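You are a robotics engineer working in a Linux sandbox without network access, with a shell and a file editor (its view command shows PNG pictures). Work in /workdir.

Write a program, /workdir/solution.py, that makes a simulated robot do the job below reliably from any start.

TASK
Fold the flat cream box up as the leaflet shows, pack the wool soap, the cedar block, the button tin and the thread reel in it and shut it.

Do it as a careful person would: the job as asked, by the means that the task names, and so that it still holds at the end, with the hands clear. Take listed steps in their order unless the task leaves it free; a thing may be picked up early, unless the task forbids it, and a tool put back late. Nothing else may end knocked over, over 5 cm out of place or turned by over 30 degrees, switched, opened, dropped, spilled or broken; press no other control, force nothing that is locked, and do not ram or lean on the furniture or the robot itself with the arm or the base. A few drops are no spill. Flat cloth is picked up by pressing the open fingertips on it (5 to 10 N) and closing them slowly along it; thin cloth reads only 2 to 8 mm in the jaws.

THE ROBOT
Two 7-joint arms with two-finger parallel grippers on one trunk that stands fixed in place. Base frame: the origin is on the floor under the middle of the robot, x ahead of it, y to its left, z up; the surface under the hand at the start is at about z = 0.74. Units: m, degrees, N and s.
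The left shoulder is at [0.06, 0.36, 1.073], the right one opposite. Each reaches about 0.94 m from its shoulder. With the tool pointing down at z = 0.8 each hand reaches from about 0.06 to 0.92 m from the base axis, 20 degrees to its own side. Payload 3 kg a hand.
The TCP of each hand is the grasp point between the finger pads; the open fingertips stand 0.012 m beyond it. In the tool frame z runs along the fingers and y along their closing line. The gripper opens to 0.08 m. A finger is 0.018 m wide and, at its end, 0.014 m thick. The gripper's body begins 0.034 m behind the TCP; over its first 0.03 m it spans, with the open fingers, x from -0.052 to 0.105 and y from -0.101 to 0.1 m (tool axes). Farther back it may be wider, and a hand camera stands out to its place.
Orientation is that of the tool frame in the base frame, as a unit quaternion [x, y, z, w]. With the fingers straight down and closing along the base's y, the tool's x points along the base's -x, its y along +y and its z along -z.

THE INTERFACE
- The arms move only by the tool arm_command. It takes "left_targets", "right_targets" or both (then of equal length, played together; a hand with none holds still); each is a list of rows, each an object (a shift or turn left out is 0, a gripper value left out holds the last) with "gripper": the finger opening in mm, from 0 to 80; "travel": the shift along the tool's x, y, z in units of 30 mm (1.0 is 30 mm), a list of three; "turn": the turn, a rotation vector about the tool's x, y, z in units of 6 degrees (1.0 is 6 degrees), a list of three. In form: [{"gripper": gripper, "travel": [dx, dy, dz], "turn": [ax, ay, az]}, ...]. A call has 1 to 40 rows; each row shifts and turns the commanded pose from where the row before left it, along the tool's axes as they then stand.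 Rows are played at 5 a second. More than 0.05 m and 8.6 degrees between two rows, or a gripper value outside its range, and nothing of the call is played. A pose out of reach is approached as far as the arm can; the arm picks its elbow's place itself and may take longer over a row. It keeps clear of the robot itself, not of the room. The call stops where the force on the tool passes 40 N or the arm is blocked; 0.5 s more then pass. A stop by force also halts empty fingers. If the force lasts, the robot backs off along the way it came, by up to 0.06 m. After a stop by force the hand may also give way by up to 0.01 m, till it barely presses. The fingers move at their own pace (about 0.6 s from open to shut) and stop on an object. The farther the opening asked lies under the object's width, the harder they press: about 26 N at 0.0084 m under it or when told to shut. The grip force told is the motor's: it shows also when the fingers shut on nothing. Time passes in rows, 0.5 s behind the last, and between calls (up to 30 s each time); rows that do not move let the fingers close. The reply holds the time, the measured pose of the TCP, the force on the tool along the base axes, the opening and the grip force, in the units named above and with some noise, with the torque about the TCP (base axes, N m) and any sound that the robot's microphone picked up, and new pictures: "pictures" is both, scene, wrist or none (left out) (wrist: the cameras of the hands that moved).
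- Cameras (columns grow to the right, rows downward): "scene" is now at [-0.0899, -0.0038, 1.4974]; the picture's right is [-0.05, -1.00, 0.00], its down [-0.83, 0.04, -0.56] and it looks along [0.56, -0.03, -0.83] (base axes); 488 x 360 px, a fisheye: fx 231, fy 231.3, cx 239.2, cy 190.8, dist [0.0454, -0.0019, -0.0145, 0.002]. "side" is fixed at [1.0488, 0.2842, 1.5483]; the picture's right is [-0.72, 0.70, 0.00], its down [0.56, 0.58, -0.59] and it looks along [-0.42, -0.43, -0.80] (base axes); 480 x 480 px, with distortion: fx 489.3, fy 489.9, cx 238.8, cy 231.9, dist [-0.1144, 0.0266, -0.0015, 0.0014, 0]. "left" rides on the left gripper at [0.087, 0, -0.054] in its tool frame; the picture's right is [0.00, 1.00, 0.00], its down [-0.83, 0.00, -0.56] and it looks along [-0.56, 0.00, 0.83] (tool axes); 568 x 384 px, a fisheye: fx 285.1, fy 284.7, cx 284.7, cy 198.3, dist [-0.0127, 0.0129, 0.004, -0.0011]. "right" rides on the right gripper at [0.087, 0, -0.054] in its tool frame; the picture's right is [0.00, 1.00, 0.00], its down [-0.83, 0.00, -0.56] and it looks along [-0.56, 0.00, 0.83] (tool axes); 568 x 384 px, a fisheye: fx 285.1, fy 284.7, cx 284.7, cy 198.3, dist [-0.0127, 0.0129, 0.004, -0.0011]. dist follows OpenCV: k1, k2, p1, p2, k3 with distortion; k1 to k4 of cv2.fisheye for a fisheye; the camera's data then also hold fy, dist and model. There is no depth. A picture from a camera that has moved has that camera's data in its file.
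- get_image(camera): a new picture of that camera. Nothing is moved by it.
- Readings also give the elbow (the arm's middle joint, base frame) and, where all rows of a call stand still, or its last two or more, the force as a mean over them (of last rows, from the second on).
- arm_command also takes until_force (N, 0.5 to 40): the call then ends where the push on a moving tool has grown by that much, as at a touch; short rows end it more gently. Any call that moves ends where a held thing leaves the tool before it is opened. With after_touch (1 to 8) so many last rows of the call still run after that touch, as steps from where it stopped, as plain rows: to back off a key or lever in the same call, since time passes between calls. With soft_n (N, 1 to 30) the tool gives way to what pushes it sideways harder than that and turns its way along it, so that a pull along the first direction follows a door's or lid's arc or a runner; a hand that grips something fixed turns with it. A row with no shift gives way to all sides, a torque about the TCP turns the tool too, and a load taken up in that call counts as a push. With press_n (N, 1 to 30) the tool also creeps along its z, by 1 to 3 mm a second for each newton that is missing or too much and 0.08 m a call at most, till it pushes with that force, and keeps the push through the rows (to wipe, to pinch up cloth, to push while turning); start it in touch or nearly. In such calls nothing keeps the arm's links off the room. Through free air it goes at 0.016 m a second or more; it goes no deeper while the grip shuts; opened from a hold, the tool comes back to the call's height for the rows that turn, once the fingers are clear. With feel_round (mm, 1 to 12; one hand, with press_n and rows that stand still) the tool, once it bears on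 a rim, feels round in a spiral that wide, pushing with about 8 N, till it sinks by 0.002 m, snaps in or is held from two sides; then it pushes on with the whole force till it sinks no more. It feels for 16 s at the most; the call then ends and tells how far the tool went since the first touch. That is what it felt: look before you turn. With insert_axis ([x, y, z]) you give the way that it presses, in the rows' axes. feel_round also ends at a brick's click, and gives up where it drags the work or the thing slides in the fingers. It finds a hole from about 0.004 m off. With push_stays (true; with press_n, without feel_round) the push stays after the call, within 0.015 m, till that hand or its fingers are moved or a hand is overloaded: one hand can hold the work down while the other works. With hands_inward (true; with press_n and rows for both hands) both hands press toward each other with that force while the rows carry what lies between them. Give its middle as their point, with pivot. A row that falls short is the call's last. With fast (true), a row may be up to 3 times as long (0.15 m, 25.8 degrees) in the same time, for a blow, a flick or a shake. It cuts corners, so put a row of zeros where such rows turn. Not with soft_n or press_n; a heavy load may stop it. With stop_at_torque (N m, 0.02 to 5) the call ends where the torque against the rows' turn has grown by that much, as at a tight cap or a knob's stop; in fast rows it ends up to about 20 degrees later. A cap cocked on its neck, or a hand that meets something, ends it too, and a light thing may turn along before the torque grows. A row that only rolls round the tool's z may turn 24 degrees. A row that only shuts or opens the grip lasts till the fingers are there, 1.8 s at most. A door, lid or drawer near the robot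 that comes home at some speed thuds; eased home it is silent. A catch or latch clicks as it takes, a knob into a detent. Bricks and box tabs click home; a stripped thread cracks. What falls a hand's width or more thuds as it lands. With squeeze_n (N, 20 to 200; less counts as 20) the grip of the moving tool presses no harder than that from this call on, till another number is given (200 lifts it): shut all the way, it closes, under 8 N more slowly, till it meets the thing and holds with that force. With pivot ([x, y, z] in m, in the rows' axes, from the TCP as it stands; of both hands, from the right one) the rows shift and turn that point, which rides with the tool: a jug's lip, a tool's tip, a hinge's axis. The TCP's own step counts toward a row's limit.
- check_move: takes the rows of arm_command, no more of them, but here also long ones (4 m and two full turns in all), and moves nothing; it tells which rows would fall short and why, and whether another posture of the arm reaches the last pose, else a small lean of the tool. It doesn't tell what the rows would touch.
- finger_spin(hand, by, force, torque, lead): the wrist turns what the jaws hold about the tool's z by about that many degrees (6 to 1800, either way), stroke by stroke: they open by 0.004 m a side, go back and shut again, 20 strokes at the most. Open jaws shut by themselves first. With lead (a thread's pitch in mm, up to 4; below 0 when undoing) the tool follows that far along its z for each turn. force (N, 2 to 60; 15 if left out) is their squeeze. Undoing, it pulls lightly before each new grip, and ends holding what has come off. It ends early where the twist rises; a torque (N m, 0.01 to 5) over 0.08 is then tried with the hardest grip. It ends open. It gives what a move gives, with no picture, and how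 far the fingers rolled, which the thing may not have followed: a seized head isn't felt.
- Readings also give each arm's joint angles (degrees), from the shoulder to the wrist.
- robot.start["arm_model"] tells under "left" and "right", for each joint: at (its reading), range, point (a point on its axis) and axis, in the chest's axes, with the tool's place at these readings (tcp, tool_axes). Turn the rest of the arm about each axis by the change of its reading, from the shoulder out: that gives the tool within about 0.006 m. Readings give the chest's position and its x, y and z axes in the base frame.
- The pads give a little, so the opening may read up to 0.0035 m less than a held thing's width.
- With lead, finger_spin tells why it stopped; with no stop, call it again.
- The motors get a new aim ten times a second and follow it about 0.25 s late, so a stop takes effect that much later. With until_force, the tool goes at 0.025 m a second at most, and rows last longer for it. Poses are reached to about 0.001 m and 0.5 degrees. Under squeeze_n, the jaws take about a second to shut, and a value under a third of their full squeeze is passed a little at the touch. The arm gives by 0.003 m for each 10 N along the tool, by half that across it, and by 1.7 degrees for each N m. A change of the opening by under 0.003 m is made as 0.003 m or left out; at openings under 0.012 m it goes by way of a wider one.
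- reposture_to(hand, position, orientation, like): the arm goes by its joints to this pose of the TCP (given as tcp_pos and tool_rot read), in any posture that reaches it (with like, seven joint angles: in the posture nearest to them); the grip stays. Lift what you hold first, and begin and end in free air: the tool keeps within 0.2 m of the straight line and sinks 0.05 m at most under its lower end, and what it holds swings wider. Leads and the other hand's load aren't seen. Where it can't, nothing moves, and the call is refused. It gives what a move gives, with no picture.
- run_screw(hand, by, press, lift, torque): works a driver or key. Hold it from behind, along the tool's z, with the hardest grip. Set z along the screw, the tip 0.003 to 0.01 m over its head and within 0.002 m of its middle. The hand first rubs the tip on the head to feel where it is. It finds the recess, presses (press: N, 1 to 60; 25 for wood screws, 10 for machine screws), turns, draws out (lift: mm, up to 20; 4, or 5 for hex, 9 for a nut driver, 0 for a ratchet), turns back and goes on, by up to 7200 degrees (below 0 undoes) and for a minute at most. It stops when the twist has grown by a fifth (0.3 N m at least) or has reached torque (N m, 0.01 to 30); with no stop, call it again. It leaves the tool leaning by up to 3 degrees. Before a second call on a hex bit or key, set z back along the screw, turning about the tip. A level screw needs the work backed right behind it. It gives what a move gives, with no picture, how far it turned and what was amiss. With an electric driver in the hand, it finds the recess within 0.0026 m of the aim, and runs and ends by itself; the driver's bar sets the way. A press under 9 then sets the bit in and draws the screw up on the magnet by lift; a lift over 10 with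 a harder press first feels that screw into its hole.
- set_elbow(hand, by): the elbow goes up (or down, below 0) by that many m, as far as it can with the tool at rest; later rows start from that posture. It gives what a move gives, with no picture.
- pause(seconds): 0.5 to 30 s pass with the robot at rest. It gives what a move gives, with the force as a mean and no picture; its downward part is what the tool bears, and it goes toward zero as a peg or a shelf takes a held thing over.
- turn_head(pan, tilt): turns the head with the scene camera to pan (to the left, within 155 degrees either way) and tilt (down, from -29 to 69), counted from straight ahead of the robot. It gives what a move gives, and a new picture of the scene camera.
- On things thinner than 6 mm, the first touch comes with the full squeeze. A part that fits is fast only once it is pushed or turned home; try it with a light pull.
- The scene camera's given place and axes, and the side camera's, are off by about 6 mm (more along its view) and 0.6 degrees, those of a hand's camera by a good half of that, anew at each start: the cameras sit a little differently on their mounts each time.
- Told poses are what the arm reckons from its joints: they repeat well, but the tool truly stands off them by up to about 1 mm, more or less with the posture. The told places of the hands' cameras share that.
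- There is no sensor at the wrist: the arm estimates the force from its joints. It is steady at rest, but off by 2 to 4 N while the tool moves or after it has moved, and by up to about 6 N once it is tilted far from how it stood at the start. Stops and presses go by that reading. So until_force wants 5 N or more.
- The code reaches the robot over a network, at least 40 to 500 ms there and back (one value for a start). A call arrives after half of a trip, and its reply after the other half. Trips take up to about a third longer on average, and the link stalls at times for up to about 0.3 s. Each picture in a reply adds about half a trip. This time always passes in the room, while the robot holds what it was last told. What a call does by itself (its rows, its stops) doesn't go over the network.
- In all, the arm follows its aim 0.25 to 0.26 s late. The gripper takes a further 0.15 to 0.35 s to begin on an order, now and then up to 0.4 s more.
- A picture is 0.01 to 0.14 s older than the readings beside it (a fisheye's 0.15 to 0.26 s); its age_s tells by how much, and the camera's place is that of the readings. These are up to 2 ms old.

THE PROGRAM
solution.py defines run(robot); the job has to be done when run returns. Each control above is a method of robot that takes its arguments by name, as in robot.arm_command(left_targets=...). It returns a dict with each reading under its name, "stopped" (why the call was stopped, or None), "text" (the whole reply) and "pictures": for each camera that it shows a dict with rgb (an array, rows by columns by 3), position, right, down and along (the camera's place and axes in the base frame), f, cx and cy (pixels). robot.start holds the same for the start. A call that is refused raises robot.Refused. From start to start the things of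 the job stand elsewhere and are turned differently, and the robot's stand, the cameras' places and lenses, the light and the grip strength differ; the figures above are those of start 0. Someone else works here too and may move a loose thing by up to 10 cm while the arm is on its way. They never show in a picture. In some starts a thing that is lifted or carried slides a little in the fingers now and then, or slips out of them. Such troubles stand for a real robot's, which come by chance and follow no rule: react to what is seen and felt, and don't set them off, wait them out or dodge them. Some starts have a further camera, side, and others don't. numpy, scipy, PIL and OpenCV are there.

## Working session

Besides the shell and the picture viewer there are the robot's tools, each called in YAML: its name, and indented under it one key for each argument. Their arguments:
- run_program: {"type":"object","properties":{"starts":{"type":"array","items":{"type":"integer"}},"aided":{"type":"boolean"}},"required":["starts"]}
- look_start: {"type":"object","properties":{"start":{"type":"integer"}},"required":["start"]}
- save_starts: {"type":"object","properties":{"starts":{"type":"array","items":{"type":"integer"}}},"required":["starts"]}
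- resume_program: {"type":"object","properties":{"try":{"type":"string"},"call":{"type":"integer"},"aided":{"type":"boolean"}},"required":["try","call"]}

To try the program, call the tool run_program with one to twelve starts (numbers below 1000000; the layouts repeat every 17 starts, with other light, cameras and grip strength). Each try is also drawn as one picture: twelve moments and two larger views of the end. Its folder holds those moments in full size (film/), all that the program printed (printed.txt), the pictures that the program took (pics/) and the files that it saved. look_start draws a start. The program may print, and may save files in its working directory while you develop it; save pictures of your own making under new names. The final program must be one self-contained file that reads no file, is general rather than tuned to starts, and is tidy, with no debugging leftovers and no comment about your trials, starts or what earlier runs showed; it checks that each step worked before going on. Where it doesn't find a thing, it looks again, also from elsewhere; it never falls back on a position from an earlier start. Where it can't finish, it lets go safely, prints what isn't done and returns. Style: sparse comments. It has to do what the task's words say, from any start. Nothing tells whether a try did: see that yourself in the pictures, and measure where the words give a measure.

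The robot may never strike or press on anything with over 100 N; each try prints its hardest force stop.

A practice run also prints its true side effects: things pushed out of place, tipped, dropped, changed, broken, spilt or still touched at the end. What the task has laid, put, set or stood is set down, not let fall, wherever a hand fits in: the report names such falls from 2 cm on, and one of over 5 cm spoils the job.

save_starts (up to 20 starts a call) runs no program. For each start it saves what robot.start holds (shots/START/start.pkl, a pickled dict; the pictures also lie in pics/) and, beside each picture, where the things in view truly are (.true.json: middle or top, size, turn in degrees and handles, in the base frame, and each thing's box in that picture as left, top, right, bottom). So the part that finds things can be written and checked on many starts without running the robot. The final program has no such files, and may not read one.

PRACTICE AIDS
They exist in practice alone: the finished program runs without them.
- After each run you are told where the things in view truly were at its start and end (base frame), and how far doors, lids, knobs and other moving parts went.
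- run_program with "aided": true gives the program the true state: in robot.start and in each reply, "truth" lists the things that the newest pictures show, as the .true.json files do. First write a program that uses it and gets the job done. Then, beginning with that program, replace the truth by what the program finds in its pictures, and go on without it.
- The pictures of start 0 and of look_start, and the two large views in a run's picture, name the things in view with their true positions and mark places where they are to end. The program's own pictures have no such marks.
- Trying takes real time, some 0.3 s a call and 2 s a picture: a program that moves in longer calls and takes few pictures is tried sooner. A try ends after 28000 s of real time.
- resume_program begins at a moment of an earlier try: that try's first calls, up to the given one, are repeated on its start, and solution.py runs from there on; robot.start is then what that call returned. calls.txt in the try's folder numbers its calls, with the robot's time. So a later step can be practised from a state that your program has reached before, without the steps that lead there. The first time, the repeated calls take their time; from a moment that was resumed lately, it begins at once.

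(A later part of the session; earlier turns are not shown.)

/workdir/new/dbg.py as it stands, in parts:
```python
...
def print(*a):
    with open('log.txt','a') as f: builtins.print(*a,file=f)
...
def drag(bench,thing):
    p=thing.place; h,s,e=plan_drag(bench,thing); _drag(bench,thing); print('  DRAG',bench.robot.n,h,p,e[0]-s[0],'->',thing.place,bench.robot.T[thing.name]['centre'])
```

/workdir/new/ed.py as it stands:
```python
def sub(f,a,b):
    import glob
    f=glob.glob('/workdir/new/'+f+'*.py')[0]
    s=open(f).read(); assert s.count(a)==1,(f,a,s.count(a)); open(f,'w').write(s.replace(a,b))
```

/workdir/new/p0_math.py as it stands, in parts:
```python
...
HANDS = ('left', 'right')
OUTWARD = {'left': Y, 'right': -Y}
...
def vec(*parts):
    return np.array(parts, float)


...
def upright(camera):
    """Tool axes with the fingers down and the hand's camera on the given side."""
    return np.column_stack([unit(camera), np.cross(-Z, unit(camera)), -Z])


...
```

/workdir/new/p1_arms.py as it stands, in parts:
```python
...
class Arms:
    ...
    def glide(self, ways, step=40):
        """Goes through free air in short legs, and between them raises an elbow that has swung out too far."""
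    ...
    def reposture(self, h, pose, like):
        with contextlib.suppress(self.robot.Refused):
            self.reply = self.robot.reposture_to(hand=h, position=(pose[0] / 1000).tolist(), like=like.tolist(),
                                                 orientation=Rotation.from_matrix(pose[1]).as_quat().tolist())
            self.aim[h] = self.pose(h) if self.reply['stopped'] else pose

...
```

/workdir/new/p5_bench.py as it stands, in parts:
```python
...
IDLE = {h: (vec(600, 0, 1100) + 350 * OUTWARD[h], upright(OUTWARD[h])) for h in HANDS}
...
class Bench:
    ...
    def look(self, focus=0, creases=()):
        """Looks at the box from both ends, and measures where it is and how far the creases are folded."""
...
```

```bash
cd /workdir/new && cut -c1-170 ../runs/138_start117/log.txt | head -8; sed -E 's/lag\[[^]]*\] F\[[^]]*\]//g' ../runs/138_start117/trace.txt | cut -c1-200 | head -30
```

```text
[[-5.4, -2.6, 6.4, 116.7, 0.4, 66.0, -89.2], [21.0, 41.6, 6.7, 98.4, -97.5, 36.8, -67.2]]
  look 409 ag=0.77 at [591.7 158.2 740. ] 179.1 err [-0.3 -0.8] 0.1
  INSPECT 417 wool soap [-165.  -47.] 85 None e[ 2. -0.] z9 tilt 0
  carry 417 wool soap left turn 330 tilt -38 lift 31 2 [824. -37.] -> [756. 200.] off [1.5 2.8] err (array([ 1.5, -0.2]), -1, 0)
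  look 423 ag=0.79 at [591.9 157.6 740. ] 179.1 err [-0.1 -1.4] 0.1
## test call 423 t 729.6
382 670 fly<carry L[-5.7 -192 352.1]  g80 R[-151 231.7 142.3]  g80 o0.1 l357 e-261 j[0 66] [-94 37]
383 672 fly<carry L[-48.6 -107.2 302.8]  g80 R[-119.3 297.3 190.2]  g80 o0.3 l344 e-298 j[-10 51] [-72 37]
384 674 fly<carry L[-91.4 -19.8 253.8]  g80 R[-88.3 359.5 236.7]  g80 o0.2 l326 e-325 j[-25 39] [-47 40]
385 676 fly<carry L[-119.9 39 221.3]  g80 R[-67 402.6 267.7]  g80 o0.2 l306 e-338 j[-37 34] [-30 45]
386 677 fly<carry L[-149.1 98.3 188.9]  g80 R[-46.6 444.8 299.6]  g80 o0.2 l282 e-346 j[-47 29] [-16 52]
387 678 fly<carry L[-177.4 158.1 155.9]  g80 R[-25.4 485.1 331.9]  g80 o0.4 l255 e-353 j[-55 25] [-4 61]
388 680 fly<carry L[-191.8 187.4 106.2]  g80 R[-15.6 507.1 347.8]  g80 o0.2 l236 e-357 j[-60 21] [0 65]
389 681 fly<carry L[-191.7 187.3 73 ]  g80 R[-15.6 507.1 347.8]  g80 o0.1 l230 e-357 j[-61 20] [0 65]
391 683 carry<carry L[-210.4 189.3 45.5]  g76 o0.3 l229 e-357 j[-59 20]
392 685 carry<carry L[-237.8 191.9 10.1]  g76 o0.3 l226 e-357 j[-55 23]
393 687 carry<carry L[-237.8 192 10.1]  g36 o0.3 l226 e-357 j[-55 23]
394 688 carry<carry L[-238.4 191.5 37.6]  g36 o0.3 l229 e-357 j[-55 24]
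395 691 carry<carry L[-163.9 -49.5 38.2]  g36 o0.2 l235 e-357 j[-35 67]
396 693 carry<carry L[-164.2 -48.6 12 ]  g36 o0.8 l235 e-357 j[-34 67]
397 695 carry<carry L[-164.2 -48.7 11.8]  g44 o0.9 l235 e-357 j[-34 67]
398 697 carry<carry L[-160.5 0.5 71 ]  g44 o0.2 l218 e-357 j[-33 74]
399 698 carry<carry L[-160.6 -0.1 72 ]  g80 o0.2 l219 e-357 j[-33 74]
401 699 fly<look L[-160.1 0.1 139.9]  g80 R[-15.8 507.1 347.7]  g80 o0.2 l223 e-357 j[-33 78] [0 65]
402 701 fly<look L[-64.5 -33.7 158.8]  g80 R[-10.7 409.9 300.7]  g80 o0.3 l296 e-344 j[-20 53] [0 59]
403 703 fly<look L[0.4 -58.4 172.5]  g80 R[-6 307.6 253.8]  g80 o0.2 l331 e-326 j[-3 41] [-3 54]
404 705 fly<look L[0.5 -58.5 172.9]  g80 R[-2.4 207.4 205.1]  g80 o0.3 l331 e-296 j[-3 42] [-8 51]
405 706 fly<look L[0.5 -58.7 172.9]  g80 R[0 140 173.8]  g80 o0.3 l331 e-267 j[-3 41] [-12 51]
406 707 fly<look L[0.5 -58.8 173 ]  g80 R[0.1 140.3 173.7]  g80 o0.3 l331 e-267 j[-3 42] [-12 50]
407 709 reposture_to left [0.215, 0.3731, 1.36] [-24.7, 15.8, 40.2, 126.0, -15.0, 42.9, -65.3]
410 710 fly<overview L[2.2 -68.6 305.1]  g80 R[-2.1 264.5 254.3]  g80 o0.3 l342 e-317 j[-1 60] [-4 55]
411 712 fly<overview L[2.4 -72.7 337.9]  g80 R[-3.9 356.3 316.9]  g80 o0.2 l337 e-336 j[1 64] [0 61]
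412 714 fly<overview L[2.6 -72.6 338 ]  g80 R[-4.6 388.3 336.8]  g80 o0.2 l337 e-340 j[1 64] [0 64]
413 716 reposture_to left [0.1331, 0.341, 1.3909] [4.6, -1.2, 9.0, 117.1, 0.2, 64.0, -76.5]
418 725 fly<look L[0.6 -62.7 206.4]  g80 R[-0.9 263.5 255.7]  g80 o0.3 l335 e-316 j[-2 46] [-5 55]
419 727 fly<look L[0.1 -60.8 173.5]  g80 R[-0.4 170 193.9]  g80 o0.3 l333 e-282 j[-3 42] [-11 51]
```

```bash
cd /workdir/new && python3 - <<'E'
from ed import sub
sub('p1','''    def spread_elbows(self):''','''    def unwind_wrists(self):
        """A wrist that has been straight may come out of it bent over backward, where it soon meets its stops."""
        for h in HANDS:
            roll, bend = self.reply[h + '_joint angles'][4:6]
            if abs(roll) > 130 or bend < 0:
                self.reposture(h, IDLE[h], vec(*self.model[h]['at']))

    def spread_elbows(self):''')
sub('p5','''IDLE = {h: (vec(600, 0, 1100) + 350 * OUTWARD[h], upright(OUTWARD[h])) for h in HANDS}
''','')
sub('p1','''ELBOW_ROOM = ''','''IDLE = {h: (vec(600, 0, 1100) + 350 * OUTWARD[h], upright(OUTWARD[h])) for h in HANDS}
ELBOW_ROOM = ''')
sub('p5''', step=25)
            arms.glide(ways)
        except Failed:''',''', step=25)
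            arms.unwind_wrists()
            arms.glide(ways)
        except Failed:''')
sub('p5''', step=15)
            with contextlib.suppress(Failed):
                arms.glide({h: [IDLE''',''', step=15)
            arms.unwind_wrists()
            with contextlib.suppress(Failed):
                arms.glide({h: [IDLE''')
E
cat > extra.py <<'E'
def test(bench):
    print([bench.arms.reply[h+'_joint angles'] for h in HANDS])
    bench.things[0].place=vec(762,161,740); bench.things[0].yaw=-6; bench.look(40)
STAGES=[test]
E
./bld 137_start117 380 test test
```

```text
  File "<stdin>", line 15
    arms.glide(ways)
IndentationError: unexpected indent
```

resume_program:
  try: "137_start117"
  call: 437
  aided: true

```text
start 117: the program ran to its end; ended at 711 s after 16 calls; force stops 0; side effects: none; picture: runs/139_start117/film.png
truly, at the start (base frame, m): flat cream box middle [0.684, 0.075, 0.741], turned 160.0 degrees; wool soap middle [0.853, -0.043, 0.749], turned 25.0 degrees; flat cream box inside top [0.683, 0.074, 0.743], turned 160.0 degrees; cedar block middle [0.878, 0.155, 0.749], turned -126.0 degrees; button tin middle [0.482, 0.121, 0.749], turned -70.0 degrees; thread reel middle [0.478, -0.025, 0.75], turned 47.0 degrees; box leaflet middle [0.641, -0.35, 0.873], turned 168.0 degrees; flat cream box lid flap middle [0.601, -0.154, 0.741], turned to 0.0 degrees (shut 90.0, open 0.0); flat cream box left lid wing middle [0.712, -0.115, 0.741], turned to 0.0 degrees (shut 90.0, open 0.0); flat cream box lid middle [0.627, -0.082, 0.741], turned to -0.0 degrees (shut 90.0, open 0.0); flat cream box right front ear middle [0.619, 0.192, 0.741], turned to -0.0 degrees (shut 90.0, open 0.0); flat cream box right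 side middle [0.589, 0.11, 0.741], turned to 0.0 degrees (shut 90.0, open 0.0); flat cream box right lid wing middle [0.54, -0.053, 0.741], turned to 0.0 degrees (shut 90.0, open 0.0); flat cream box wall top middle [0.721, 0.178, 0.741], turned to -0.0 degrees (shut 90.0, open 0.0); flat cream box inner wall middle [0.729, 0.199, 0.741], turned to 0.0 degrees (shut 90.0, open 0.0); flat cream box front wall middle [0.713, 0.156, 0.741], turned to -0.0 degrees (shut 90.0, open 0.0)
truly, at the end (base frame, m): flat cream box middle [0.59, 0.158, 0.741], turned 179.0 degrees; wool soap middle [0.762, 0.161, 0.749], turned -6.0 degrees; flat cream box inside top [0.59, 0.157, 0.743], turned 179.0 degrees; cedar block middle [0.878, 0.155, 0.749], turned -126.0 degrees; button tin middle [0.464, -0.1, 0.749], turned -70.0 degrees; thread reel middle [0.697, -0.184, 0.75], turned 47.0 degrees; flat cream box wall top middle [0.59, 0.222, 0.781], turned to 80.7 degrees (shut 90.0, open 0.0); flat cream box left side middle [0.672, 0.158, 0.761], turned to 88.5 degrees (shut 90.0, open 0.0); flat cream box inner wall middle [0.59, 0.218, 0.762], turned to 98.1 degrees (shut 90.0, open 0.0); flat cream box front wall middle [0.59, 0.225, 0.761], turned to 89.3 degrees (shut 90.0, open 0.0); flat cream box left back ear middle [0.649, 0.094, 0.761], turned to 88.0 degrees (shut 90.0, open 0.0); flat cream box lid flap middle [0.587, -0.08, 0.753], turned to 48.6 degrees (shut 90.0, open 0.0); flat cream box left lid wing middle [0.663, -0.012, 0.756], turned to 96.7 degrees (shut 90.0, open 0.0); flat cream box lid middle [0.588, -0.009, 0.741], turned to -0.0 degrees (shut 90.0, open 0.0); flat cream box right lid wing middle [0.512, -0.011, 0.756], turned to 92.9 degrees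 (shut 90.0, open 0.0); flat cream box right side middle [0.509, 0.159, 0.761], turned to 91.2 degrees (shut 90.0, open 0.0)
truly, parts that move: flat cream box lid flap turns from 90 (shut) to 0 (open) degrees: 0 at the start, 0 to 48.6 on the way, 48.6 at the end; flat cream box left lid wing turns from 90 (shut) to 0 (open) degrees: 0 at the start, 0 to 96.7 on the way, 96.7 at the end; flat cream box lid turns from 90 (shut) to 0 (open) degrees: -0 at the start, -0 to -0 on the way, -0 at the end; flat cream box right front ear turns from 90 (shut) to 0 (open) degrees: -0 at the start, -0 to -0 on the way, -0 at the end; flat cream box right side turns from 90 (shut) to 0 (open) degrees: 0 at the start, 0 to 91.2 on the way, 91.2 at the end; flat cream box right lid wing turns from 90 (shut) to 0 (open) degrees: 0 at the start, 0 to 92.9 on the way, 92.9 at the end; flat cream box wall top turns from 90 (shut) to 0 (open) degrees: -0 at the start, -0 to 80.7 on the way, 80.7 at the end; flat cream box inner wall turns from 90 (shut) to 0 (open) degrees: 0 at the start, 0 to 98.1 on the way, 98.1 at the end
```

```bash
cd /workdir/new && cut -c1-170 ../runs/139_start117/log.txt | head -8; sed -E 's/lag\[[^]]*\] F\[[^]]*\]//g' ../runs/139_start117/trace.txt | cut -c1-200 | head -30
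```

```text
[[24.7, 42.0, -16.7, 99.5, -110.8, -5.2, -57.3], [-7.1, -2.7, 8.0, 117.2, 0.4, 65.4, -89.5]]
   NOTE 384 left hand out of reach, approached as far as the arm can: row 2 (row 2: joint 5, 6 at its end (1 is at the shoulder); short by 0.008 m and 7.0 degrees)
   NOTE 385 left hand out of reach, approached as far as the arm can: row 1 (row 1: joint 5, 6 at its end (1 is at the shoulder); short by 0.008 m and 7.0 degrees)
   NOTE 386 left hand out of reach, approached as far as the arm can: row 1 (row 1: joint 5, 6 at its end (1 is at the shoulder); short by 0.007 m and 7.0 degrees)
   NOTE 387 left hand out of reach, approached as far as the arm can: row 1 (row 1: joint 5, 6 at its end (1 is at the shoulder); short by 0.007 m and 7.0 degrees)
   NOTE 389 left hand out of reach, approached as far as the arm can: row 1 (row 1: joint 5, 6 at its end (1 is at the shoulder); short by 0.02 m and 6.0 degrees)
   NOTE 390 left hand out of reach, approached as far as the arm can: row 1 (row 1: joint 5, 6 at its end (1 is at the shoulder); short by 0.019 m and 5.0 degrees)
   NOTE 391 left hand out of reach, approached as far as the arm can: row 1 (row 1: joint 5, 6 at its end (1 is at the shoulder); short by 0.024 m and 7.0 degrees)
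382 698 fly<look L[-124.4 -8.8 140 ]  g80 R[-14.6 508.6 349 ]  g80 o0.2 l200 e-357 j[-105 -23] [0 65]
383 699 fly<look L[-96.3 -21.4 147.2]  g80 R[-10.4 407 301.3]  g80 o0.3 l180 e-343 j[-134 -33] [0 59]
384 700 fly<look L[-86.3 -26.7 149.9]  g80 R[-8.4 340.7 269.8]  g80 o0.0 l207 e-332 j[-164 -33] [-2 55]
385 701 fly<look L[-84.3 -26.8 151.6]  g80 R[-5.9 307.3 252.5]  g80 o0.0 l207 e-325 j[-164 -33] [-4 54]
386 702 fly<look L[-82.5 -27.7 152.6]  g80 R[-4.9 273.8 237.3]  g80 o0.0 l208 e-318 j[-163 -32] [-5 52]
387 703 fly<look L[-79.8 -27.7 153.6]  g80 R[-4 240.3 221.2]  g80 o0.0 l207 e-308 j[-163 -32] [-7 51]
388 704 fly<look L[-80.3 -28.6 154 ]  g80 R[-4.4 240.5 221.4]  g80 o0.0 l208 e-308 j[-163 -32] [-7 52]
389 705 fly<look L[-79.5 -30.7 156.9]  g80 R[-5.1 262.5 231.8]  g80 o0.0 l208 e-315 j[-163 -33] [-5 52]
390 706 fly<look L[-77.7 -32.1 159.7]  g80 R[-5.9 285.5 242.7]  g80 o0.0 l210 e-321 j[-163 -33] [-4 53]
391 706 fly<look L[-76 -34.2 162 ]  g80 R[-6.5 307.2 252.5]  g80 o0.0 l211 e-326 j[-162 -33] [-3 54]
392 707 fly<look L[-75.4 -35.7 164 ]  g80 R[-8 328.8 264.1]  g80 o0.0 l210 e-330 j[-162 -33] [-2 55]
393 708 fly<look L[-73.2 -35.5 165.3]  g80 R[-6.8 298.5 248.8]  g80 o0.0 l212 e-324 j[-162 -33] [-4 53]
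394 709 fly<look L[-71.2 -36 166.3]  g80 R[-5 266.1 233.3]  g80 o0.0 l211 e-315 j[-162 -33] [-5 52]
395 710 fly<look L[-70.1 -37 166.8]  g80 R[-4 234.3 218.2]  g80 o0.0 l210 e-306 j[-162 -33] [-7 51]
396 711 fly<look L[-68.4 -37.5 167.8]  g80 R[-2.5 202.6 203.1]  g80 o0.0 l212 e-294 j[-161 -33] [-9 50]
```

```bash
cd /workdir/new && python3 - <<'E' && ./bld 137_start117 380 test test
from ed import sub
sub('p1','''    def spread_elbows(self):''','''    def unwind_wrists(self):
        """A wrist that has been straight may come out of it bent over backward, where it soon meets its stops."""
        for h in HANDS:
            roll, bend = self.reply[h + '_joint angles'][4:6]
            if abs(roll) > 130 or bend < 0:
                self.reposture(h, IDLE[h], vec(*self.model[h]['at']))

    def spread_elbows(self):''')
sub('p5','''IDLE = {h: (vec(600, 0, 1100) + 350 * OUTWARD[h], upright(OUTWARD[h])) for h in HANDS}
''','')
sub('p1','''ELBOW_ROOM = ''','''IDLE = {h: (vec(600, 0, 1100) + 350 * OUTWARD[h], upright(OUTWARD[h])) for h in HANDS}
ELBOW_ROOM = ''')
sub('p5',''' step=25)
            arms.glide(ways)
        except Failed:''',''' step=25)
            arms.unwind_wrists()
            arms.glide(ways)
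        except Failed:''')
sub('p5',''' step=15)
            with contextlib.suppress(Failed):
                arms.glide({h: [IDLE''',''' step=15)
            arms.unwind_wrists()
            with contextlib.suppress(Failed):
                arms.glide({h: [IDLE''')
E
```

```text
(no output)
```

resume_program:
  try: "137_start117"
  call: 437
  aided: true

```text
start 117: the program ran to its end; ended at 710 s after 10 calls; force stops 0; side effects: none; picture: runs/140_start117/film.png
truly, at the start (base frame, m): flat cream box middle [0.684, 0.075, 0.741], turned 160.0 degrees; wool soap middle [0.853, -0.043, 0.749], turned 25.0 degrees; flat cream box inside top [0.683, 0.074, 0.743], turned 160.0 degrees; cedar block middle [0.878, 0.155, 0.749], turned -126.0 degrees; button tin middle [0.482, 0.121, 0.749], turned -70.0 degrees; thread reel middle [0.478, -0.025, 0.75], turned 47.0 degrees; box leaflet middle [0.641, -0.35, 0.873], turned 168.0 degrees; flat cream box lid flap middle [0.601, -0.154, 0.741], turned to 0.0 degrees (shut 90.0, open 0.0); flat cream box left lid wing middle [0.712, -0.115, 0.741], turned to 0.0 degrees (shut 90.0, open 0.0); flat cream box lid middle [0.627, -0.082, 0.741], turned to -0.0 degrees (shut 90.0, open 0.0); flat cream box right front ear middle [0.619, 0.192, 0.741], turned to -0.0 degrees (shut 90.0, open 0.0); flat cream box right side middle [0.589, 0.11, 0.741], turned to 0.0 degrees (shut 90.0, open 0.0); flat cream box right lid wing middle [0.54, -0.053, 0.741], turned to 0.0 degrees (shut 90.0, open 0.0); flat cream box wall top middle [0.721, 0.178, 0.741], turned to -0.0 degrees (shut 90.0, open 0.0); flat cream box inner wall middle [0.729, 0.199, 0.741], turned to 0.0 degrees (shut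 90.0, open 0.0); flat cream box front wall middle [0.713, 0.156, 0.741], turned to -0.0 degrees (shut 90.0, open 0.0)
truly, at the end (base frame, m): flat cream box middle [0.59, 0.158, 0.741], turned 179.0 degrees; wool soap middle [0.762, 0.161, 0.749], turned -6.0 degrees; flat cream box inside top [0.59, 0.157, 0.743], turned 179.0 degrees; cedar block middle [0.878, 0.155, 0.749], turned -126.0 degrees; button tin middle [0.464, -0.1, 0.749], turned -70.0 degrees; thread reel middle [0.697, -0.184, 0.75], turned 47.0 degrees; flat cream box wall top middle [0.59, 0.222, 0.781], turned to 80.7 degrees (shut 90.0, open 0.0); flat cream box inner wall middle [0.59, 0.218, 0.762], turned to 98.1 degrees (shut 90.0, open 0.0); flat cream box front wall middle [0.59, 0.225, 0.761], turned to 89.3 degrees (shut 90.0, open 0.0); flat cream box lid middle [0.588, -0.009, 0.741], turned to -0.0 degrees (shut 90.0, open 0.0); flat cream box left lid wing middle [0.663, -0.012, 0.756], turned to 96.7 degrees (shut 90.0, open 0.0); flat cream box right lid wing middle [0.512, -0.011, 0.756], turned to 92.9 degrees (shut 90.0, open 0.0); flat cream box left back ear middle [0.649, 0.094, 0.761], turned to 88.0 degrees (shut 90.0, open 0.0); flat cream box left side middle [0.672, 0.158, 0.761], turned to 88.5 degrees (shut 90.0, open 0.0); flat cream box right back ear middle [0.53, 0.095, 0.76], turned to 88.4 degrees (shut 90.0, open 0.0); flat cream box back wall middle [0.589, 0.072, 0.741], turned to 0.0 degrees (shut 90.0, open 0.0)
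truly, parts that move: flat cream box lid flap turns from 90 (shut) to 0 (open) degrees: 0 at the start, 0 to 48.6 on the way, 48.6 at the end; flat cream box left lid wing turns from 90 (shut) to 0 (open) degrees: 0 at the start, 0 to 96.7 on the way, 96.7 at the end; flat cream box lid turns from 90 (shut) to 0 (open) degrees: -0 at the start, -0 to -0 on the way, -0 at the end; flat cream box right front ear turns from 90 (shut) to 0 (open) degrees: -0 at the start, -0 to -0 on the way, -0 at the end; flat cream box right side turns from 90 (shut) to 0 (open) degrees: 0 at the start, 0 to 91.2 on the way, 91.2 at the end; flat cream box right lid wing turns from 90 (shut) to 0 (open) degrees: 0 at the start, 0 to 92.9 on the way, 92.9 at the end; flat cream box wall top turns from 90 (shut) to 0 (open) degrees: -0 at the start, -0 to 80.7 on the way, 80.7 at the end; flat cream box inner wall turns from 90 (shut) to 0 (open) degrees: 0 at the start, 0 to 98.1 on the way, 98.1 at the end
```

```bash
cd /workdir/new && cut -c1-170 ../runs/140_start117/log.txt | head -8; sed -E 's/lag\[[^]]*\] F\[[^]]*\]//g' ../runs/140_start117/trace.txt | cut -c1-200 | head -12
```

```text
[[24.7, 42.0, -16.7, 99.5, -110.8, -5.2, -57.3], [-7.1, -2.7, 8.0, 117.2, 0.4, 65.4, -89.5]]
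  look 390 ag=0.79 at [589.6 158.1 740. ] 179.4 err [-0.4  0.1] 0.4
## test call 390 t 709.9
382 699 fly<look L[-124.7 -9.6 139.9]  g80 R[-15.1 508.4 349.3]  g80 o0.0 l200 e-357 j[-105 -23] [0 65]
383 703 reposture_to left [0.1607, 0.5438, 1.323] [96.1, -40.6, -78.9, 114.4, -40.7, 78.5, -59.6]
384 705 fly<look L[-0.1 -82.6 201.7]  g80 R[-7.3 340.4 268.7]  g80 o0.2 l516 e-332 j[-48 60] [-2 55]
385 706 set_elbow left [0.214, 0.4499, 1.3462] [123.6, -25.8, -108.3, 124.7, -31.6, 51.2, -56.3]
386 707 fly<look L[0.2 -60.3 172.6]  g80 R[-2.3 206.3 204.9]  g80 o0.3 l450 e-296 j[-36 49] [-8 51]
387 709 fly<look L[0.2 -60.1 172.6]  g80 R[0.7 139.8 173.5]  g80 o0.2 l450 e-267 j[-36 49] [-12 51]
388 710 reposture_to left [0.2249, 0.405, 1.351] [141.5, -20.8, -125.6, 125.5, -24.2, 44.9, -58.9]
```

```bash
cd /workdir/new && python3 - <<'E' && ./bld 137_start117 380 test test
from ed import sub
sub('p1','''self.reposture(h, IDLE[h], vec(*self.model[h]['at']))''','''self.reposture(h, IDLE[h], IDLE_JOINTS)''')
sub('p1','''ELBOW_ROOM = ''','''IDLE_JOINTS = vec(-6, -3, 7, 117, 0, 66, -89)
ELBOW_ROOM = ''')
E
```

```text
(no output)
```

resume_program:
  try: "137_start117"
  call: 437
  aided: true

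```text
start 117: the program ran to its end; ended at 709 s after 9 calls; force stops 0; side effects: none; picture: runs/141_start117/film.png
truly, at the start (base frame, m): flat cream box middle [0.684, 0.075, 0.741], turned 160.0 degrees; wool soap middle [0.853, -0.043, 0.749], turned 25.0 degrees; flat cream box inside top [0.683, 0.074, 0.743], turned 160.0 degrees; cedar block middle [0.878, 0.155, 0.749], turned -126.0 degrees; button tin middle [0.482, 0.121, 0.749], turned -70.0 degrees; thread reel middle [0.478, -0.025, 0.75], turned 47.0 degrees; box leaflet middle [0.641, -0.35, 0.873], turned 168.0 degrees; flat cream box lid flap middle [0.601, -0.154, 0.741], turned to 0.0 degrees (shut 90.0, open 0.0); flat cream box left lid wing middle [0.712, -0.115, 0.741], turned to 0.0 degrees (shut 90.0, open 0.0); flat cream box lid middle [0.627, -0.082, 0.741], turned to -0.0 degrees (shut 90.0, open 0.0); flat cream box right front ear middle [0.619, 0.192, 0.741], turned to -0.0 degrees (shut 90.0, open 0.0); flat cream box right side middle [0.589, 0.11, 0.741], turned to 0.0 degrees (shut 90.0, open 0.0); flat cream box right lid wing middle [0.54, -0.053, 0.741], turned to 0.0 degrees (shut 90.0, open 0.0); flat cream box wall top middle [0.721, 0.178, 0.741], turned to -0.0 degrees (shut 90.0, open 0.0); flat cream box inner wall middle [0.729, 0.199, 0.741], turned to 0.0 degrees (shut 90.0, open 0.0); flat cream box front wall middle [0.713, 0.156, 0.741], turned to -0.0 degrees (shut 90.0, open 0.0)
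truly, at the end (base frame, m): flat cream box middle [0.59, 0.158, 0.741], turned 179.0 degrees; wool soap middle [0.762, 0.161, 0.749], turned -6.0 degrees; flat cream box inside top [0.59, 0.157, 0.743], turned 179.0 degrees; cedar block middle [0.878, 0.155, 0.749], turned -126.0 degrees; button tin middle [0.464, -0.1, 0.749], turned -70.0 degrees; thread reel middle [0.697, -0.184, 0.75], turned 47.0 degrees; flat cream box wall top middle [0.59, 0.222, 0.781], turned to 80.7 degrees (shut 90.0, open 0.0); flat cream box inner wall middle [0.59, 0.218, 0.762], turned to 98.1 degrees (shut 90.0, open 0.0); flat cream box front wall middle [0.59, 0.225, 0.761], turned to 89.3 degrees (shut 90.0, open 0.0); flat cream box left front ear middle [0.648, 0.221, 0.762], turned to 89.5 degrees (shut 90.0, open 0.0); flat cream box lid middle [0.588, -0.009, 0.741], turned to -0.0 degrees (shut 90.0, open 0.0); flat cream box left lid wing middle [0.663, -0.012, 0.756], turned to 96.7 degrees (shut 90.0, open 0.0); flat cream box right lid wing middle [0.512, -0.011, 0.756], turned to 92.9 degrees (shut 90.0, open 0.0); flat cream box left back ear middle [0.649, 0.094, 0.761], turned to 88.0 degrees (shut 90.0, open 0.0); flat cream box left side middle [0.672, 0.158, 0.761], turned to 88.5 degrees (shut 90.0, open 0.0); flat cream box right back ear middle [0.53, 0.095, 0.76], turned to 88.4 degrees (shut 90.0, open 0.0)
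truly, parts that move: flat cream box lid flap turns from 90 (shut) to 0 (open) degrees: 0 at the start, 0 to 48.6 on the way, 48.6 at the end; flat cream box left lid wing turns from 90 (shut) to 0 (open) degrees: 0 at the start, 0 to 96.7 on the way, 96.7 at the end; flat cream box lid turns from 90 (shut) to 0 (open) degrees: -0 at the start, -0 to -0 on the way, -0 at the end; flat cream box right front ear turns from 90 (shut) to 0 (open) degrees: -0 at the start, -0 to -0 on the way, -0 at the end; flat cream box right side turns from 90 (shut) to 0 (open) degrees: 0 at the start, 0 to 91.2 on the way, 91.2 at the end; flat cream box right lid wing turns from 90 (shut) to 0 (open) degrees: 0 at the start, 0 to 92.9 on the way, 92.9 at the end; flat cream box wall top turns from 90 (shut) to 0 (open) degrees: -0 at the start, -0 to 80.7 on the way, 80.7 at the end; flat cream box inner wall turns from 90 (shut) to 0 (open) degrees: 0 at the start, 0 to 98.1 on the way, 98.1 at the end
```

```bash
cd /workdir/new && cut -c1-170 ../runs/141_start117/log.txt | head -8; sed -E 's/lag\[[^]]*\] F\[[^]]*\]//g' ../runs/141_start117/trace.txt | cut -c1-200 | head -12
```

```text
[[24.7, 42.0, -16.7, 99.5, -110.8, -5.2, -57.3], [-7.1, -2.7, 8.0, 117.2, 0.4, 65.4, -89.5]]
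  look 389 ag=0.78 at [589.3 157.8 740. ] 179.4 err [-0.7 -0.2] 0.4
## test call 389 t 708.9
382 699 fly<look L[-124.7 -9.6 139.9]  g80 R[-15.1 508.4 349.3]  g80 o0.0 l200 e-357 j[-105 -23] [0 65]
383 703 reposture_to left [0.1287, 0.3588, 1.392] [1.9, -2.5, -0.9, 117.3, 0.0, 65.1, -89.2]
384 704 fly<look L[-1.1 -82 202 ]  g80 R[-8 340.8 269.3]  g80 o0.2 l335 e-332 j[-1 45] [-2 55]
385 706 fly<look L[-0.1 -60.1 173 ]  g80 R[-2.2 207.1 205.7]  g80 o0.3 l328 e-295 j[-2 42] [-9 51]
386 707 fly<look L[-0.4 -60.3 172.6]  g80 R[0.9 139.6 173.2]  g80 o0.4 l328 e-267 j[-2 42] [-12 50]
387 709 reposture_to left [0.215, 0.3701, 1.3599] [-22.5, 15.5, 37.9, 126.0, -14.1, 42.3, -66.2]
```

```bash
cd /workdir/new && cp extra.plain extra.py; ./bld 125_start115 257 fold_front fold_front
```

```text
(no output)
```

resume_program:
  try: "125_start115"
  call: 257
  aided: true

```text
start 115: the program ran to its end; ended at 448 s after 26 calls; force stops 0; side effects: none; picture: runs/142_start115/film.png
truly, at the start (base frame, m): flat cream box middle [0.659, 0.004, 0.741], turned -172.0 degrees; wool soap middle [0.873, -0.105, 0.749], turned 100.0 degrees; flat cream box inside top [0.66, 0.002, 0.743], turned -172.0 degrees; cedar block middle [0.862, 0.055, 0.749], turned -151.0 degrees; button tin middle [0.529, 0.156, 0.749], turned -141.0 degrees; thread reel middle [0.451, 0.157, 0.75], turned -153.0 degrees; flat cream box right lid wing middle [0.591, -0.177, 0.741], turned to 0.0 degrees (shut 90.0, open 0.0); flat cream box right back ear middle [0.571, -0.094, 0.741], turned to 0.0 degrees (shut 90.0, open 0.0); box leaflet middle [0.63, -0.469, 0.873], turned -176.0 degrees; flat cream box lid flap middle [0.692, -0.238, 0.741], turned to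 0.0 degrees (shut 90.0, open 0.0); flat cream box lid middle [0.682, -0.162, 0.741], turned to -0.0 degrees (shut 90.0, open 0.0); flat cream box inner wall middle [0.642, 0.134, 0.741], turned to 0.0 degrees (shut 90.0, open 0.0); flat cream box right side middle [0.559, -0.01, 0.741], turned to 0.0 degrees (shut 90.0, open 0.0); flat cream box back wall middle [0.671, -0.082, 0.741], turned to -0.0 degrees (shut 90.0, open 0.0); flat cream box wall top middle [0.645, 0.112, 0.741], turned to -0.0 degrees (shut 90.0, open 0.0); flat cream box front wall middle [0.648, 0.089, 0.741], turned to -0.0 degrees (shut 90.0, open 0.0)
truly, at the end (base frame, m): flat cream box middle [0.624, 0.053, 0.742], turned -179.0 degrees; wool soap middle [0.873, -0.105, 0.749], turned 100.0 degrees; flat cream box inside top [0.624, 0.052, 0.743], turned -179.0 degrees; cedar block middle [0.862, 0.055, 0.749], turned -151.0 degrees; button tin middle [0.803, 0.156, 0.749], turned -141.0 degrees; thread reel middle [0.424, 0.157, 0.75], turned -153.0 degrees; flat cream box wall top middle [0.622, 0.117, 0.781], turned to 79.6 degrees (shut 90.0, open 0.0); flat cream box left back ear middle [0.685, -0.01, 0.761], turned to 87.7 degrees (shut 90.0, open 0.0); flat cream box right back ear middle [0.565, -0.012, 0.761], turned to 87.7 degrees (shut 90.0, open 0.0); flat cream box front wall middle [0.622, 0.12, 0.761], turned to 89.3 degrees (shut 90.0, open 0.0); flat cream box inner wall middle [0.622, 0.113, 0.763], turned to 99.2 degrees (shut 90.0, open 0.0); flat cream box back wall middle [0.626, -0.033, 0.742], turned to -0.0 degrees (shut 90.0, open 0.0); flat cream box left side middle [0.706, 0.055, 0.761], turned to 88.4 degrees (shut 90.0, open 0.0); flat cream box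 right side middle [0.542, 0.051, 0.761], turned to 88.4 degrees (shut 90.0, open 0.0); flat cream box lid middle [0.627, -0.114, 0.742], turned to 0.0 degrees (shut 90.0, open 0.0); flat cream box left lid wing middle [0.719, -0.114, 0.742], turned to 0.1 degrees (shut 90.0, open 0.0)
truly, parts that move: flat cream box right lid wing turns from 90 (shut) to 0 (open) degrees: 0 at the start, 0 to 0 on the way, 0 at the end; flat cream box right back ear turns from 90 (shut) to 0 (open) degrees: 0 at the start, 0 to 87.7 on the way, 87.7 at the end; flat cream box lid flap turns from 90 (shut) to 0 (open) degrees: 0 at the start, 0 to 0 on the way, 0 at the end; flat cream box lid turns from 90 (shut) to 0 (open) degrees: -0 at the start, -0 to 0.1 on the way, 0 at the end; flat cream box inner wall turns from 90 (shut) to 0 (open) degrees: 0 at the start, 0 to 107.9 on the way, 99.2 at the end; flat cream box right side turns from 90 (shut) to 0 (open) degrees: 0 at the start, 0 to 88.9 on the way, 88.4 at the end; flat cream box back wall turns from 90 (shut) to 0 (open) degrees: -0 at the start, -0.1 to -0 on the way, -0 at the end; flat cream box wall top turns from 90 (shut) to 0 (open) degrees: -0 at the start, -0 to 80 on the way, 79.6 at the end
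```

```bash
cd /workdir/new && ./sm 1
```

```text
08:08:41
=== 142_start115
  fold_front 283  | NOTE 273 click, click; 283 front=90
   
```

```bash
cd /workdir/new && python3 - <<'E' && ./fin && cp ../solution.py final_v2.py
from ed import sub
sub('p6',"    drag = {h: 0.4","    friction = {h: 0.4")
sub('p6',"force * Z + drag[h]","force * Z + friction[h]")
E
```

```text
unused: ['_', '__init__']
fit_box {'fix'}
action {'count'}
1954 lines; longest 134 ; triple blanks 0
[]
```

run_program:
  starts: [107,108,109,110,111,112,113,114,116,119,120,134]

```text
start 107: the program ran to its end; ended at 890 s after 521 calls; force stops 0; side effects: none; picture: runs/143_start107/film.png
truly, at the start (base frame, m): flat cream box middle [0.611, 0.008, 0.741], turned 154.0 degrees; wool soap middle [0.883, 0.084, 0.749], turned 78.0 degrees; flat cream box inside top [0.61, 0.006, 0.743], turned 154.0 degrees; cedar block middle [0.776, -0.058, 0.749], turned 86.0 degrees; button tin middle [0.377, -0.031, 0.749], turned -28.0 degrees; thread reel middle [0.403, 0.072, 0.75], turned -82.0 degrees; flat cream box lid flap middle [0.504, -0.211, 0.741], turned to 0.0 degrees (shut 90.0, open 0.0); flat cream box lid middle [0.537, -0.142, 0.741], turned to -0.0 degrees (shut 90.0, open 0.0); flat cream box right lid wing middle [0.454, -0.105, 0.741], turned to 0.0 degrees (shut 90.0, open 0.0); flat cream box left lid wing middle [0.618, -0.185, 0.741], turned to 0.0 degrees (shut 90.0, open 0.0); flat cream box right front ear middle [0.558, 0.131, 0.741], turned to -0.0 degrees (shut 90.0, open 0.0); flat cream box back wall middle [0.573, -0.07, 0.741], turned to -0.0 degrees (shut 90.0, open 0.0); flat cream box inner wall middle [0.668, 0.126, 0.741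], turned to 0.0 degrees (shut 90.0, open 0.0); flat cream box right back ear middle [0.483, -0.025, 0.741], turned to 0.0 degrees (shut 90.0, open 0.0); box leaflet middle [0.647, -0.451, 0.873], turned -179.0 degrees; flat cream box wall top middle [0.659, 0.106, 0.741], turned to -0.0 degrees (shut 90.0, open 0.0)
truly, at the end (base frame, m): flat cream box middle [0.581, 0.052, 0.741], turned 178.0 degrees; wool soap middle [0.546, 0.061, 0.752], turned 178.0 degrees; flat cream box inside top [0.581, 0.05, 0.743], turned 178.0 degrees; cedar block middle [0.617, 0.062, 0.752], turned 178.0 degrees; button tin middle [0.611, 0.017, 0.752], turned -29.0 degrees; thread reel middle [0.549, 0.018, 0.753], turned -53.0 degrees; box leaflet middle [0.647, -0.451, 0.873], turned -179.0 degrees; flat cream box wall top middle [0.584, 0.115, 0.781], turned to 80.6 degrees (shut 90.0, open 0.0); flat cream box front wall middle [0.584, 0.118, 0.761], turned to 89.3 degrees (shut 90.0, open 0.0); flat cream box inner wall middle [0.584, 0.111, 0.762], turned to 98.2 degrees (shut 90.0, open 0.0); flat cream box lid flap middle [0.583, 0.107, 0.766], turned to 86.0 degrees (shut 90.0, open 0.0); flat cream box left front ear middle [0.641, 0.113, 0.761], turned to 89.5 degrees (shut 90.0, open 0.0); flat cream box right front ear middle [0.526, 0.117, 0.761], turned to 89.5 degrees (shut 90.0, open 0.0); flat cream box lid middle [0.581, 0.044, 0.781], turned to 93.2 degrees (shut 90.0, open 0.0)
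truly, parts that move: flat cream box lid flap turns from 90 (shut) to 0 (open) degrees: 0 at the start, 0 to 100.3 on the way, 86 at the end; flat cream box lid turns from 90 (shut) to 0 (open) degrees: -0 at the start, -0 to 93.2 on the way, 93.2 at the end; flat cream box right lid wing turns from 90 (shut) to 0 (open) degrees: 0 at the start, 0 to 159.7 on the way, 94.2 at the end; flat cream box left lid wing turns from 90 (shut) to 0 (open) degrees: 0 at the start, 0 to 162 on the way, 95.6 at the end; flat cream box right front ear turns from 90 (shut) to 0 (open) degrees: -0 at the start, -39.3 to 157.4 on the way, 89.5 at the end; flat cream box back wall turns from 90 (shut) to 0 (open) degrees: -0 at the start, -0.2 to 90.6 on the way, 86.7 at the end; flat cream box inner wall turns from 90 (shut) to 0 (open) degrees: 0 at the start, 0 to 108.5 on the way, 98.2 at the end; flat cream box right back ear turns from 90 (shut) to 0 (open) degrees: 0 at the start, -39.2 to 155.2 on the way, 89.2 at the end

start 108: the program ran to its end; ended at 966 s after 537 calls; force stops 0; side effects: none; picture: runs/143_start108/film.png
truly, at the start (base frame, m): flat cream box middle [0.642, 0.014, 0.741], turned 157.0 degrees; wool soap middle [0.834, 0.102, 0.749], turned 171.0 degrees; flat cream box inside top [0.641, 0.012, 0.743], turned 157.0 degrees; cedar block middle [0.825, -0.099, 0.749], turned 134.0 degrees; button tin middle [0.393, 0.032, 0.749], turned 109.0 degrees; thread reel middle [0.484, 0.082, 0.75], turned 93.0 degrees; flat cream box lid flap middle [0.547, -0.211, 0.741], turned to 0.0 degrees (shut 90.0, open 0.0); flat cream box right lid wing middle [0.492, -0.107, 0.741], turned to 0.0 degrees (shut 90.0, open 0.0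); flat cream box lid middle [0.577, -0.141, 0.741], turned to -0.0 degrees (shut 90.0, open 0.0); box leaflet middle [0.616, -0.431, 0.873], turned -165.0 degrees; flat cream box left lid wing middle [0.66, -0.178, 0.741], turned to 0.0 degrees (shut 90.0, open 0.0); flat cream box back wall middle [0.609, -0.066, 0.741], turned to -0.0 degrees (shut 90.0, open 0.0); flat cream box right back ear middle [0.516, -0.026, 0.741], turned to 0.0 degrees (shut 90.0, open 0.0); flat cream box right front ear middle [0.583, 0.133, 0.741], turned to -0.0 degrees (shut 90.0, open 0.0); flat cream box left back ear middle [0.702, -0.105, 0.741], turned to 0.0 degrees (shut 90.0, open 0.0); flat cream box right side middle [0.549, 0.053, 0.741], turned to 0.0 degrees (shut 90.0, open 0.0)
truly, at the end (base frame, m): flat cream box middle [0.579, 0.055, 0.741], turned 180.0 degrees; wool soap middle [0.543, 0.064, 0.752], turned -180.0 degrees; flat cream box inside top [0.579, 0.053, 0.743], turned 180.0 degrees; cedar block middle [0.614, 0.068, 0.752], turned -1.0 degrees; button tin middle [0.61, 0.022, 0.752], turned 112.0 degrees; thread reel middle [0.546, 0.021, 0.753], turned 123.0 degrees; box leaflet middle [0.616, -0.431, 0.873], turned -165.0 degrees; flat cream box wall top middle [0.58, 0.118, 0.781], turned to 80.5 degrees (shut 90.0, open 0.0); flat cream box front wall middle [0.58, 0.122, 0.761], turned to 89.3 degrees (shut 90.0, open 0.0); flat cream box lid flap middle [0.58, 0.11, 0.766], turned to 86.3 degrees (shut 90.0, open 0.0); flat cream box inner wall middle [0.58, 0.115, 0.762], turned to 98.3 degrees (shut 90.0, open 0.0); flat cream box left front ear middle [0.637, 0.118, 0.761], turned to 89.5 degrees (shut 90.0, open 0.0); flat cream box right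 front ear middle [0.523, 0.119, 0.761], turned to 89.5 degrees (shut 90.0, open 0.0); flat cream box lid middle [0.579, 0.048, 0.781], turned to 92.8 degrees (shut 90.0, open 0.0)
truly, parts that move: flat cream box lid flap turns from 90 (shut) to 0 (open) degrees: 0 at the start, 0 to 105 on the way, 86.3 at the end; flat cream box right lid wing turns from 90 (shut) to 0 (open) degrees: 0 at the start, 0 to 156.4 on the way, 92.7 at the end; flat cream box lid turns from 90 (shut) to 0 (open) degrees: -0 at the start, -0 to 92.8 on the way, 92.8 at the end; flat cream box left lid wing turns from 90 (shut) to 0 (open) degrees: 0 at the start, 0 to 160.6 on the way, 95 at the end; flat cream box back wall turns from 90 (shut) to 0 (open) degrees: -0 at the start, -0.1 to 90.6 on the way, 86.7 at the end; flat cream box right back ear turns from 90 (shut) to 0 (open) degrees: 0 at the start, -53.6 to 153.5 on the way, 89.3 at the end; flat cream box right front ear turns from 90 (shut) to 0 (open) degrees: -0 at the start, -53.6 to 159 on the way, 89.5 at the end; flat cream box left back ear turns from 90 (shut) to 0 (open) degrees: 0 at the start, -27.9 to 152.7 on the way, 89.2 at the end

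start 109: the program ran to its end; ended at 899 s after 543 calls; force stops 0; side effects: none; picture: runs/143_start109/film.png
truly, at the start (base frame, m): flat cream box middle [0.593, 0.107, 0.741], turned -180.0 degrees; wool soap middle [0.833, -0.011, 0.749], turned 116.0 degrees; flat cream box inside top [0.593, 0.106, 0.743], turned -180.0 degrees; cedar block middle [0.814, 0.106, 0.749], turned -40.0 degrees; button tin middle [0.41, 0.187, 0.749], turned -52.0 degrees; thread reel middle [0.399, -0.024, 0.75], turned 178.0 degrees; flat cream box lid flap middle [0.595, -0.137, 0.741], turned to 0.0 degrees (shut 90.0, open 0.0); flat cream box lid middle [0.594, -0.06, 0.741], turned to -0.0 degrees (shut 90.0, open 0.0); flat cream box right lid wing middle [0.503, -0.063, 0.741], turned to 0.0 degrees (shut 90.0, open 0.0); flat cream box back wall middle [0.593, 0.021, 0.741], turned to -0.0 degrees (shut 90.0, open 0.0); flat cream box left lid wing middle [0.685, -0.062, 0.741], turned to 0.0 degrees (shut 90.0, open 0.0); flat cream box right back ear middle [0.492, 0.021, 0.741], turned to 0.0 degrees (shut 90.0, open 0.0); box leaflet middle [0.584, -0.37, 0.873], turned -174.0 degrees; flat cream box left back ear middle [0.694, 0.023, 0.741], turned to 0.0 degrees (shut 90.0, open 0.0); flat cream box inner wall middle [0.591, 0.239, 0.741], turned to -0.0 degrees (shut 90.0, open 0.0); flat cream box wall top middle [0.592, 0.216, 0.741], turned to -0.0 degrees (shut 90.0, open 0.0)
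truly, at the end (base frame, m): flat cream box middle [0.578, 0.115, 0.741], turned -179.0 degrees; wool soap middle [0.542, 0.121, 0.752], turned -179.0 degrees; flat cream box inside top [0.578, 0.113, 0.743], turned -179.0 degrees; cedar block middle [0.614, 0.125, 0.752], turned 1.0 degrees; button tin middle [0.61, 0.082, 0.752], turned -51.0 degrees; thread reel middle [0.546, 0.08, 0.753], turned 179.0 degrees; box leaflet middle [0.584, -0.37, 0.873], turned -174.0 degrees; flat cream box wall top middle [0.577, 0.178, 0.781], turned to 80.8 degrees (shut 90.0, open 0.0); flat cream box front wall middle [0.577, 0.182, 0.761], turned to 89.3 degrees (shut 90.0, open 0.0); flat cream box left front ear middle [0.635, 0.179, 0.761], turned to 89.5 degrees (shut 90.0, open 0.0); flat cream box inner wall middle [0.577, 0.174, 0.762], turned to 98.0 degrees (shut 90.0, open 0.0); flat cream box lid flap middle [0.577, 0.17, 0.764], turned to 85.3 degrees (shut 90.0, open 0.0); flat cream box right front ear middle [0.52, 0.177, 0.76], turned to 89.5 degrees (shut 90.0, open 0.0); flat cream box lid middle [0.578, 0.108, 0.78], turned to 94.0 degrees (shut 90.0, open 0.0); flat cream box left lid wing middle [0.653, 0.111, 0.765], turned to 95.9 degrees (shut 90.0, open 0.0); flat cream box left side middle [0.66, 0.116, 0.761], turned to 89.1 degrees (shut 90.0, open 0.0)
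truly, parts that move: flat cream box lid flap turns from 90 (shut) to 0 (open) degrees: 0 at the start, 0 to 100.1 on the way, 85.3 at the end; flat cream box lid turns from 90 (shut) to 0 (open) degrees: -0 at the start, -0.1 to 94 on the way, 94 at the end; flat cream box right lid wing turns from 90 (shut) to 0 (open) degrees: 0 at the start, 0 to 156.7 on the way, 92.5 at the end; flat cream box back wall turns from 90 (shut) to 0 (open) degrees: -0 at the start, -0.1 to 90.6 on the way, 86.8 at the end; flat cream box left lid wing turns from 90 (shut) to 0 (open) degrees: 0 at the start, 0 to 162.6 on the way, 95.9 at the end; flat cream box right back ear turns from 90 (shut) to 0 (open) degrees: 0 at the start, -55.7 to 154.7 on the way, 89.3 at the end; flat cream box left back ear turns from 90 (shut) to 0 (open) degrees: 0 at the start, -27.9 to 154.2 on the way, 89.2 at the end; flat cream box inner wall turns from 90 (shut) to 0 (open) degrees: -0 at the start, -0 to 108.5 on the way, 98 at the end

start 110: the program ran to its end; ended at 914 s after 513 calls; force stops 0; side effects: none; picture: runs/143_start110/film.png
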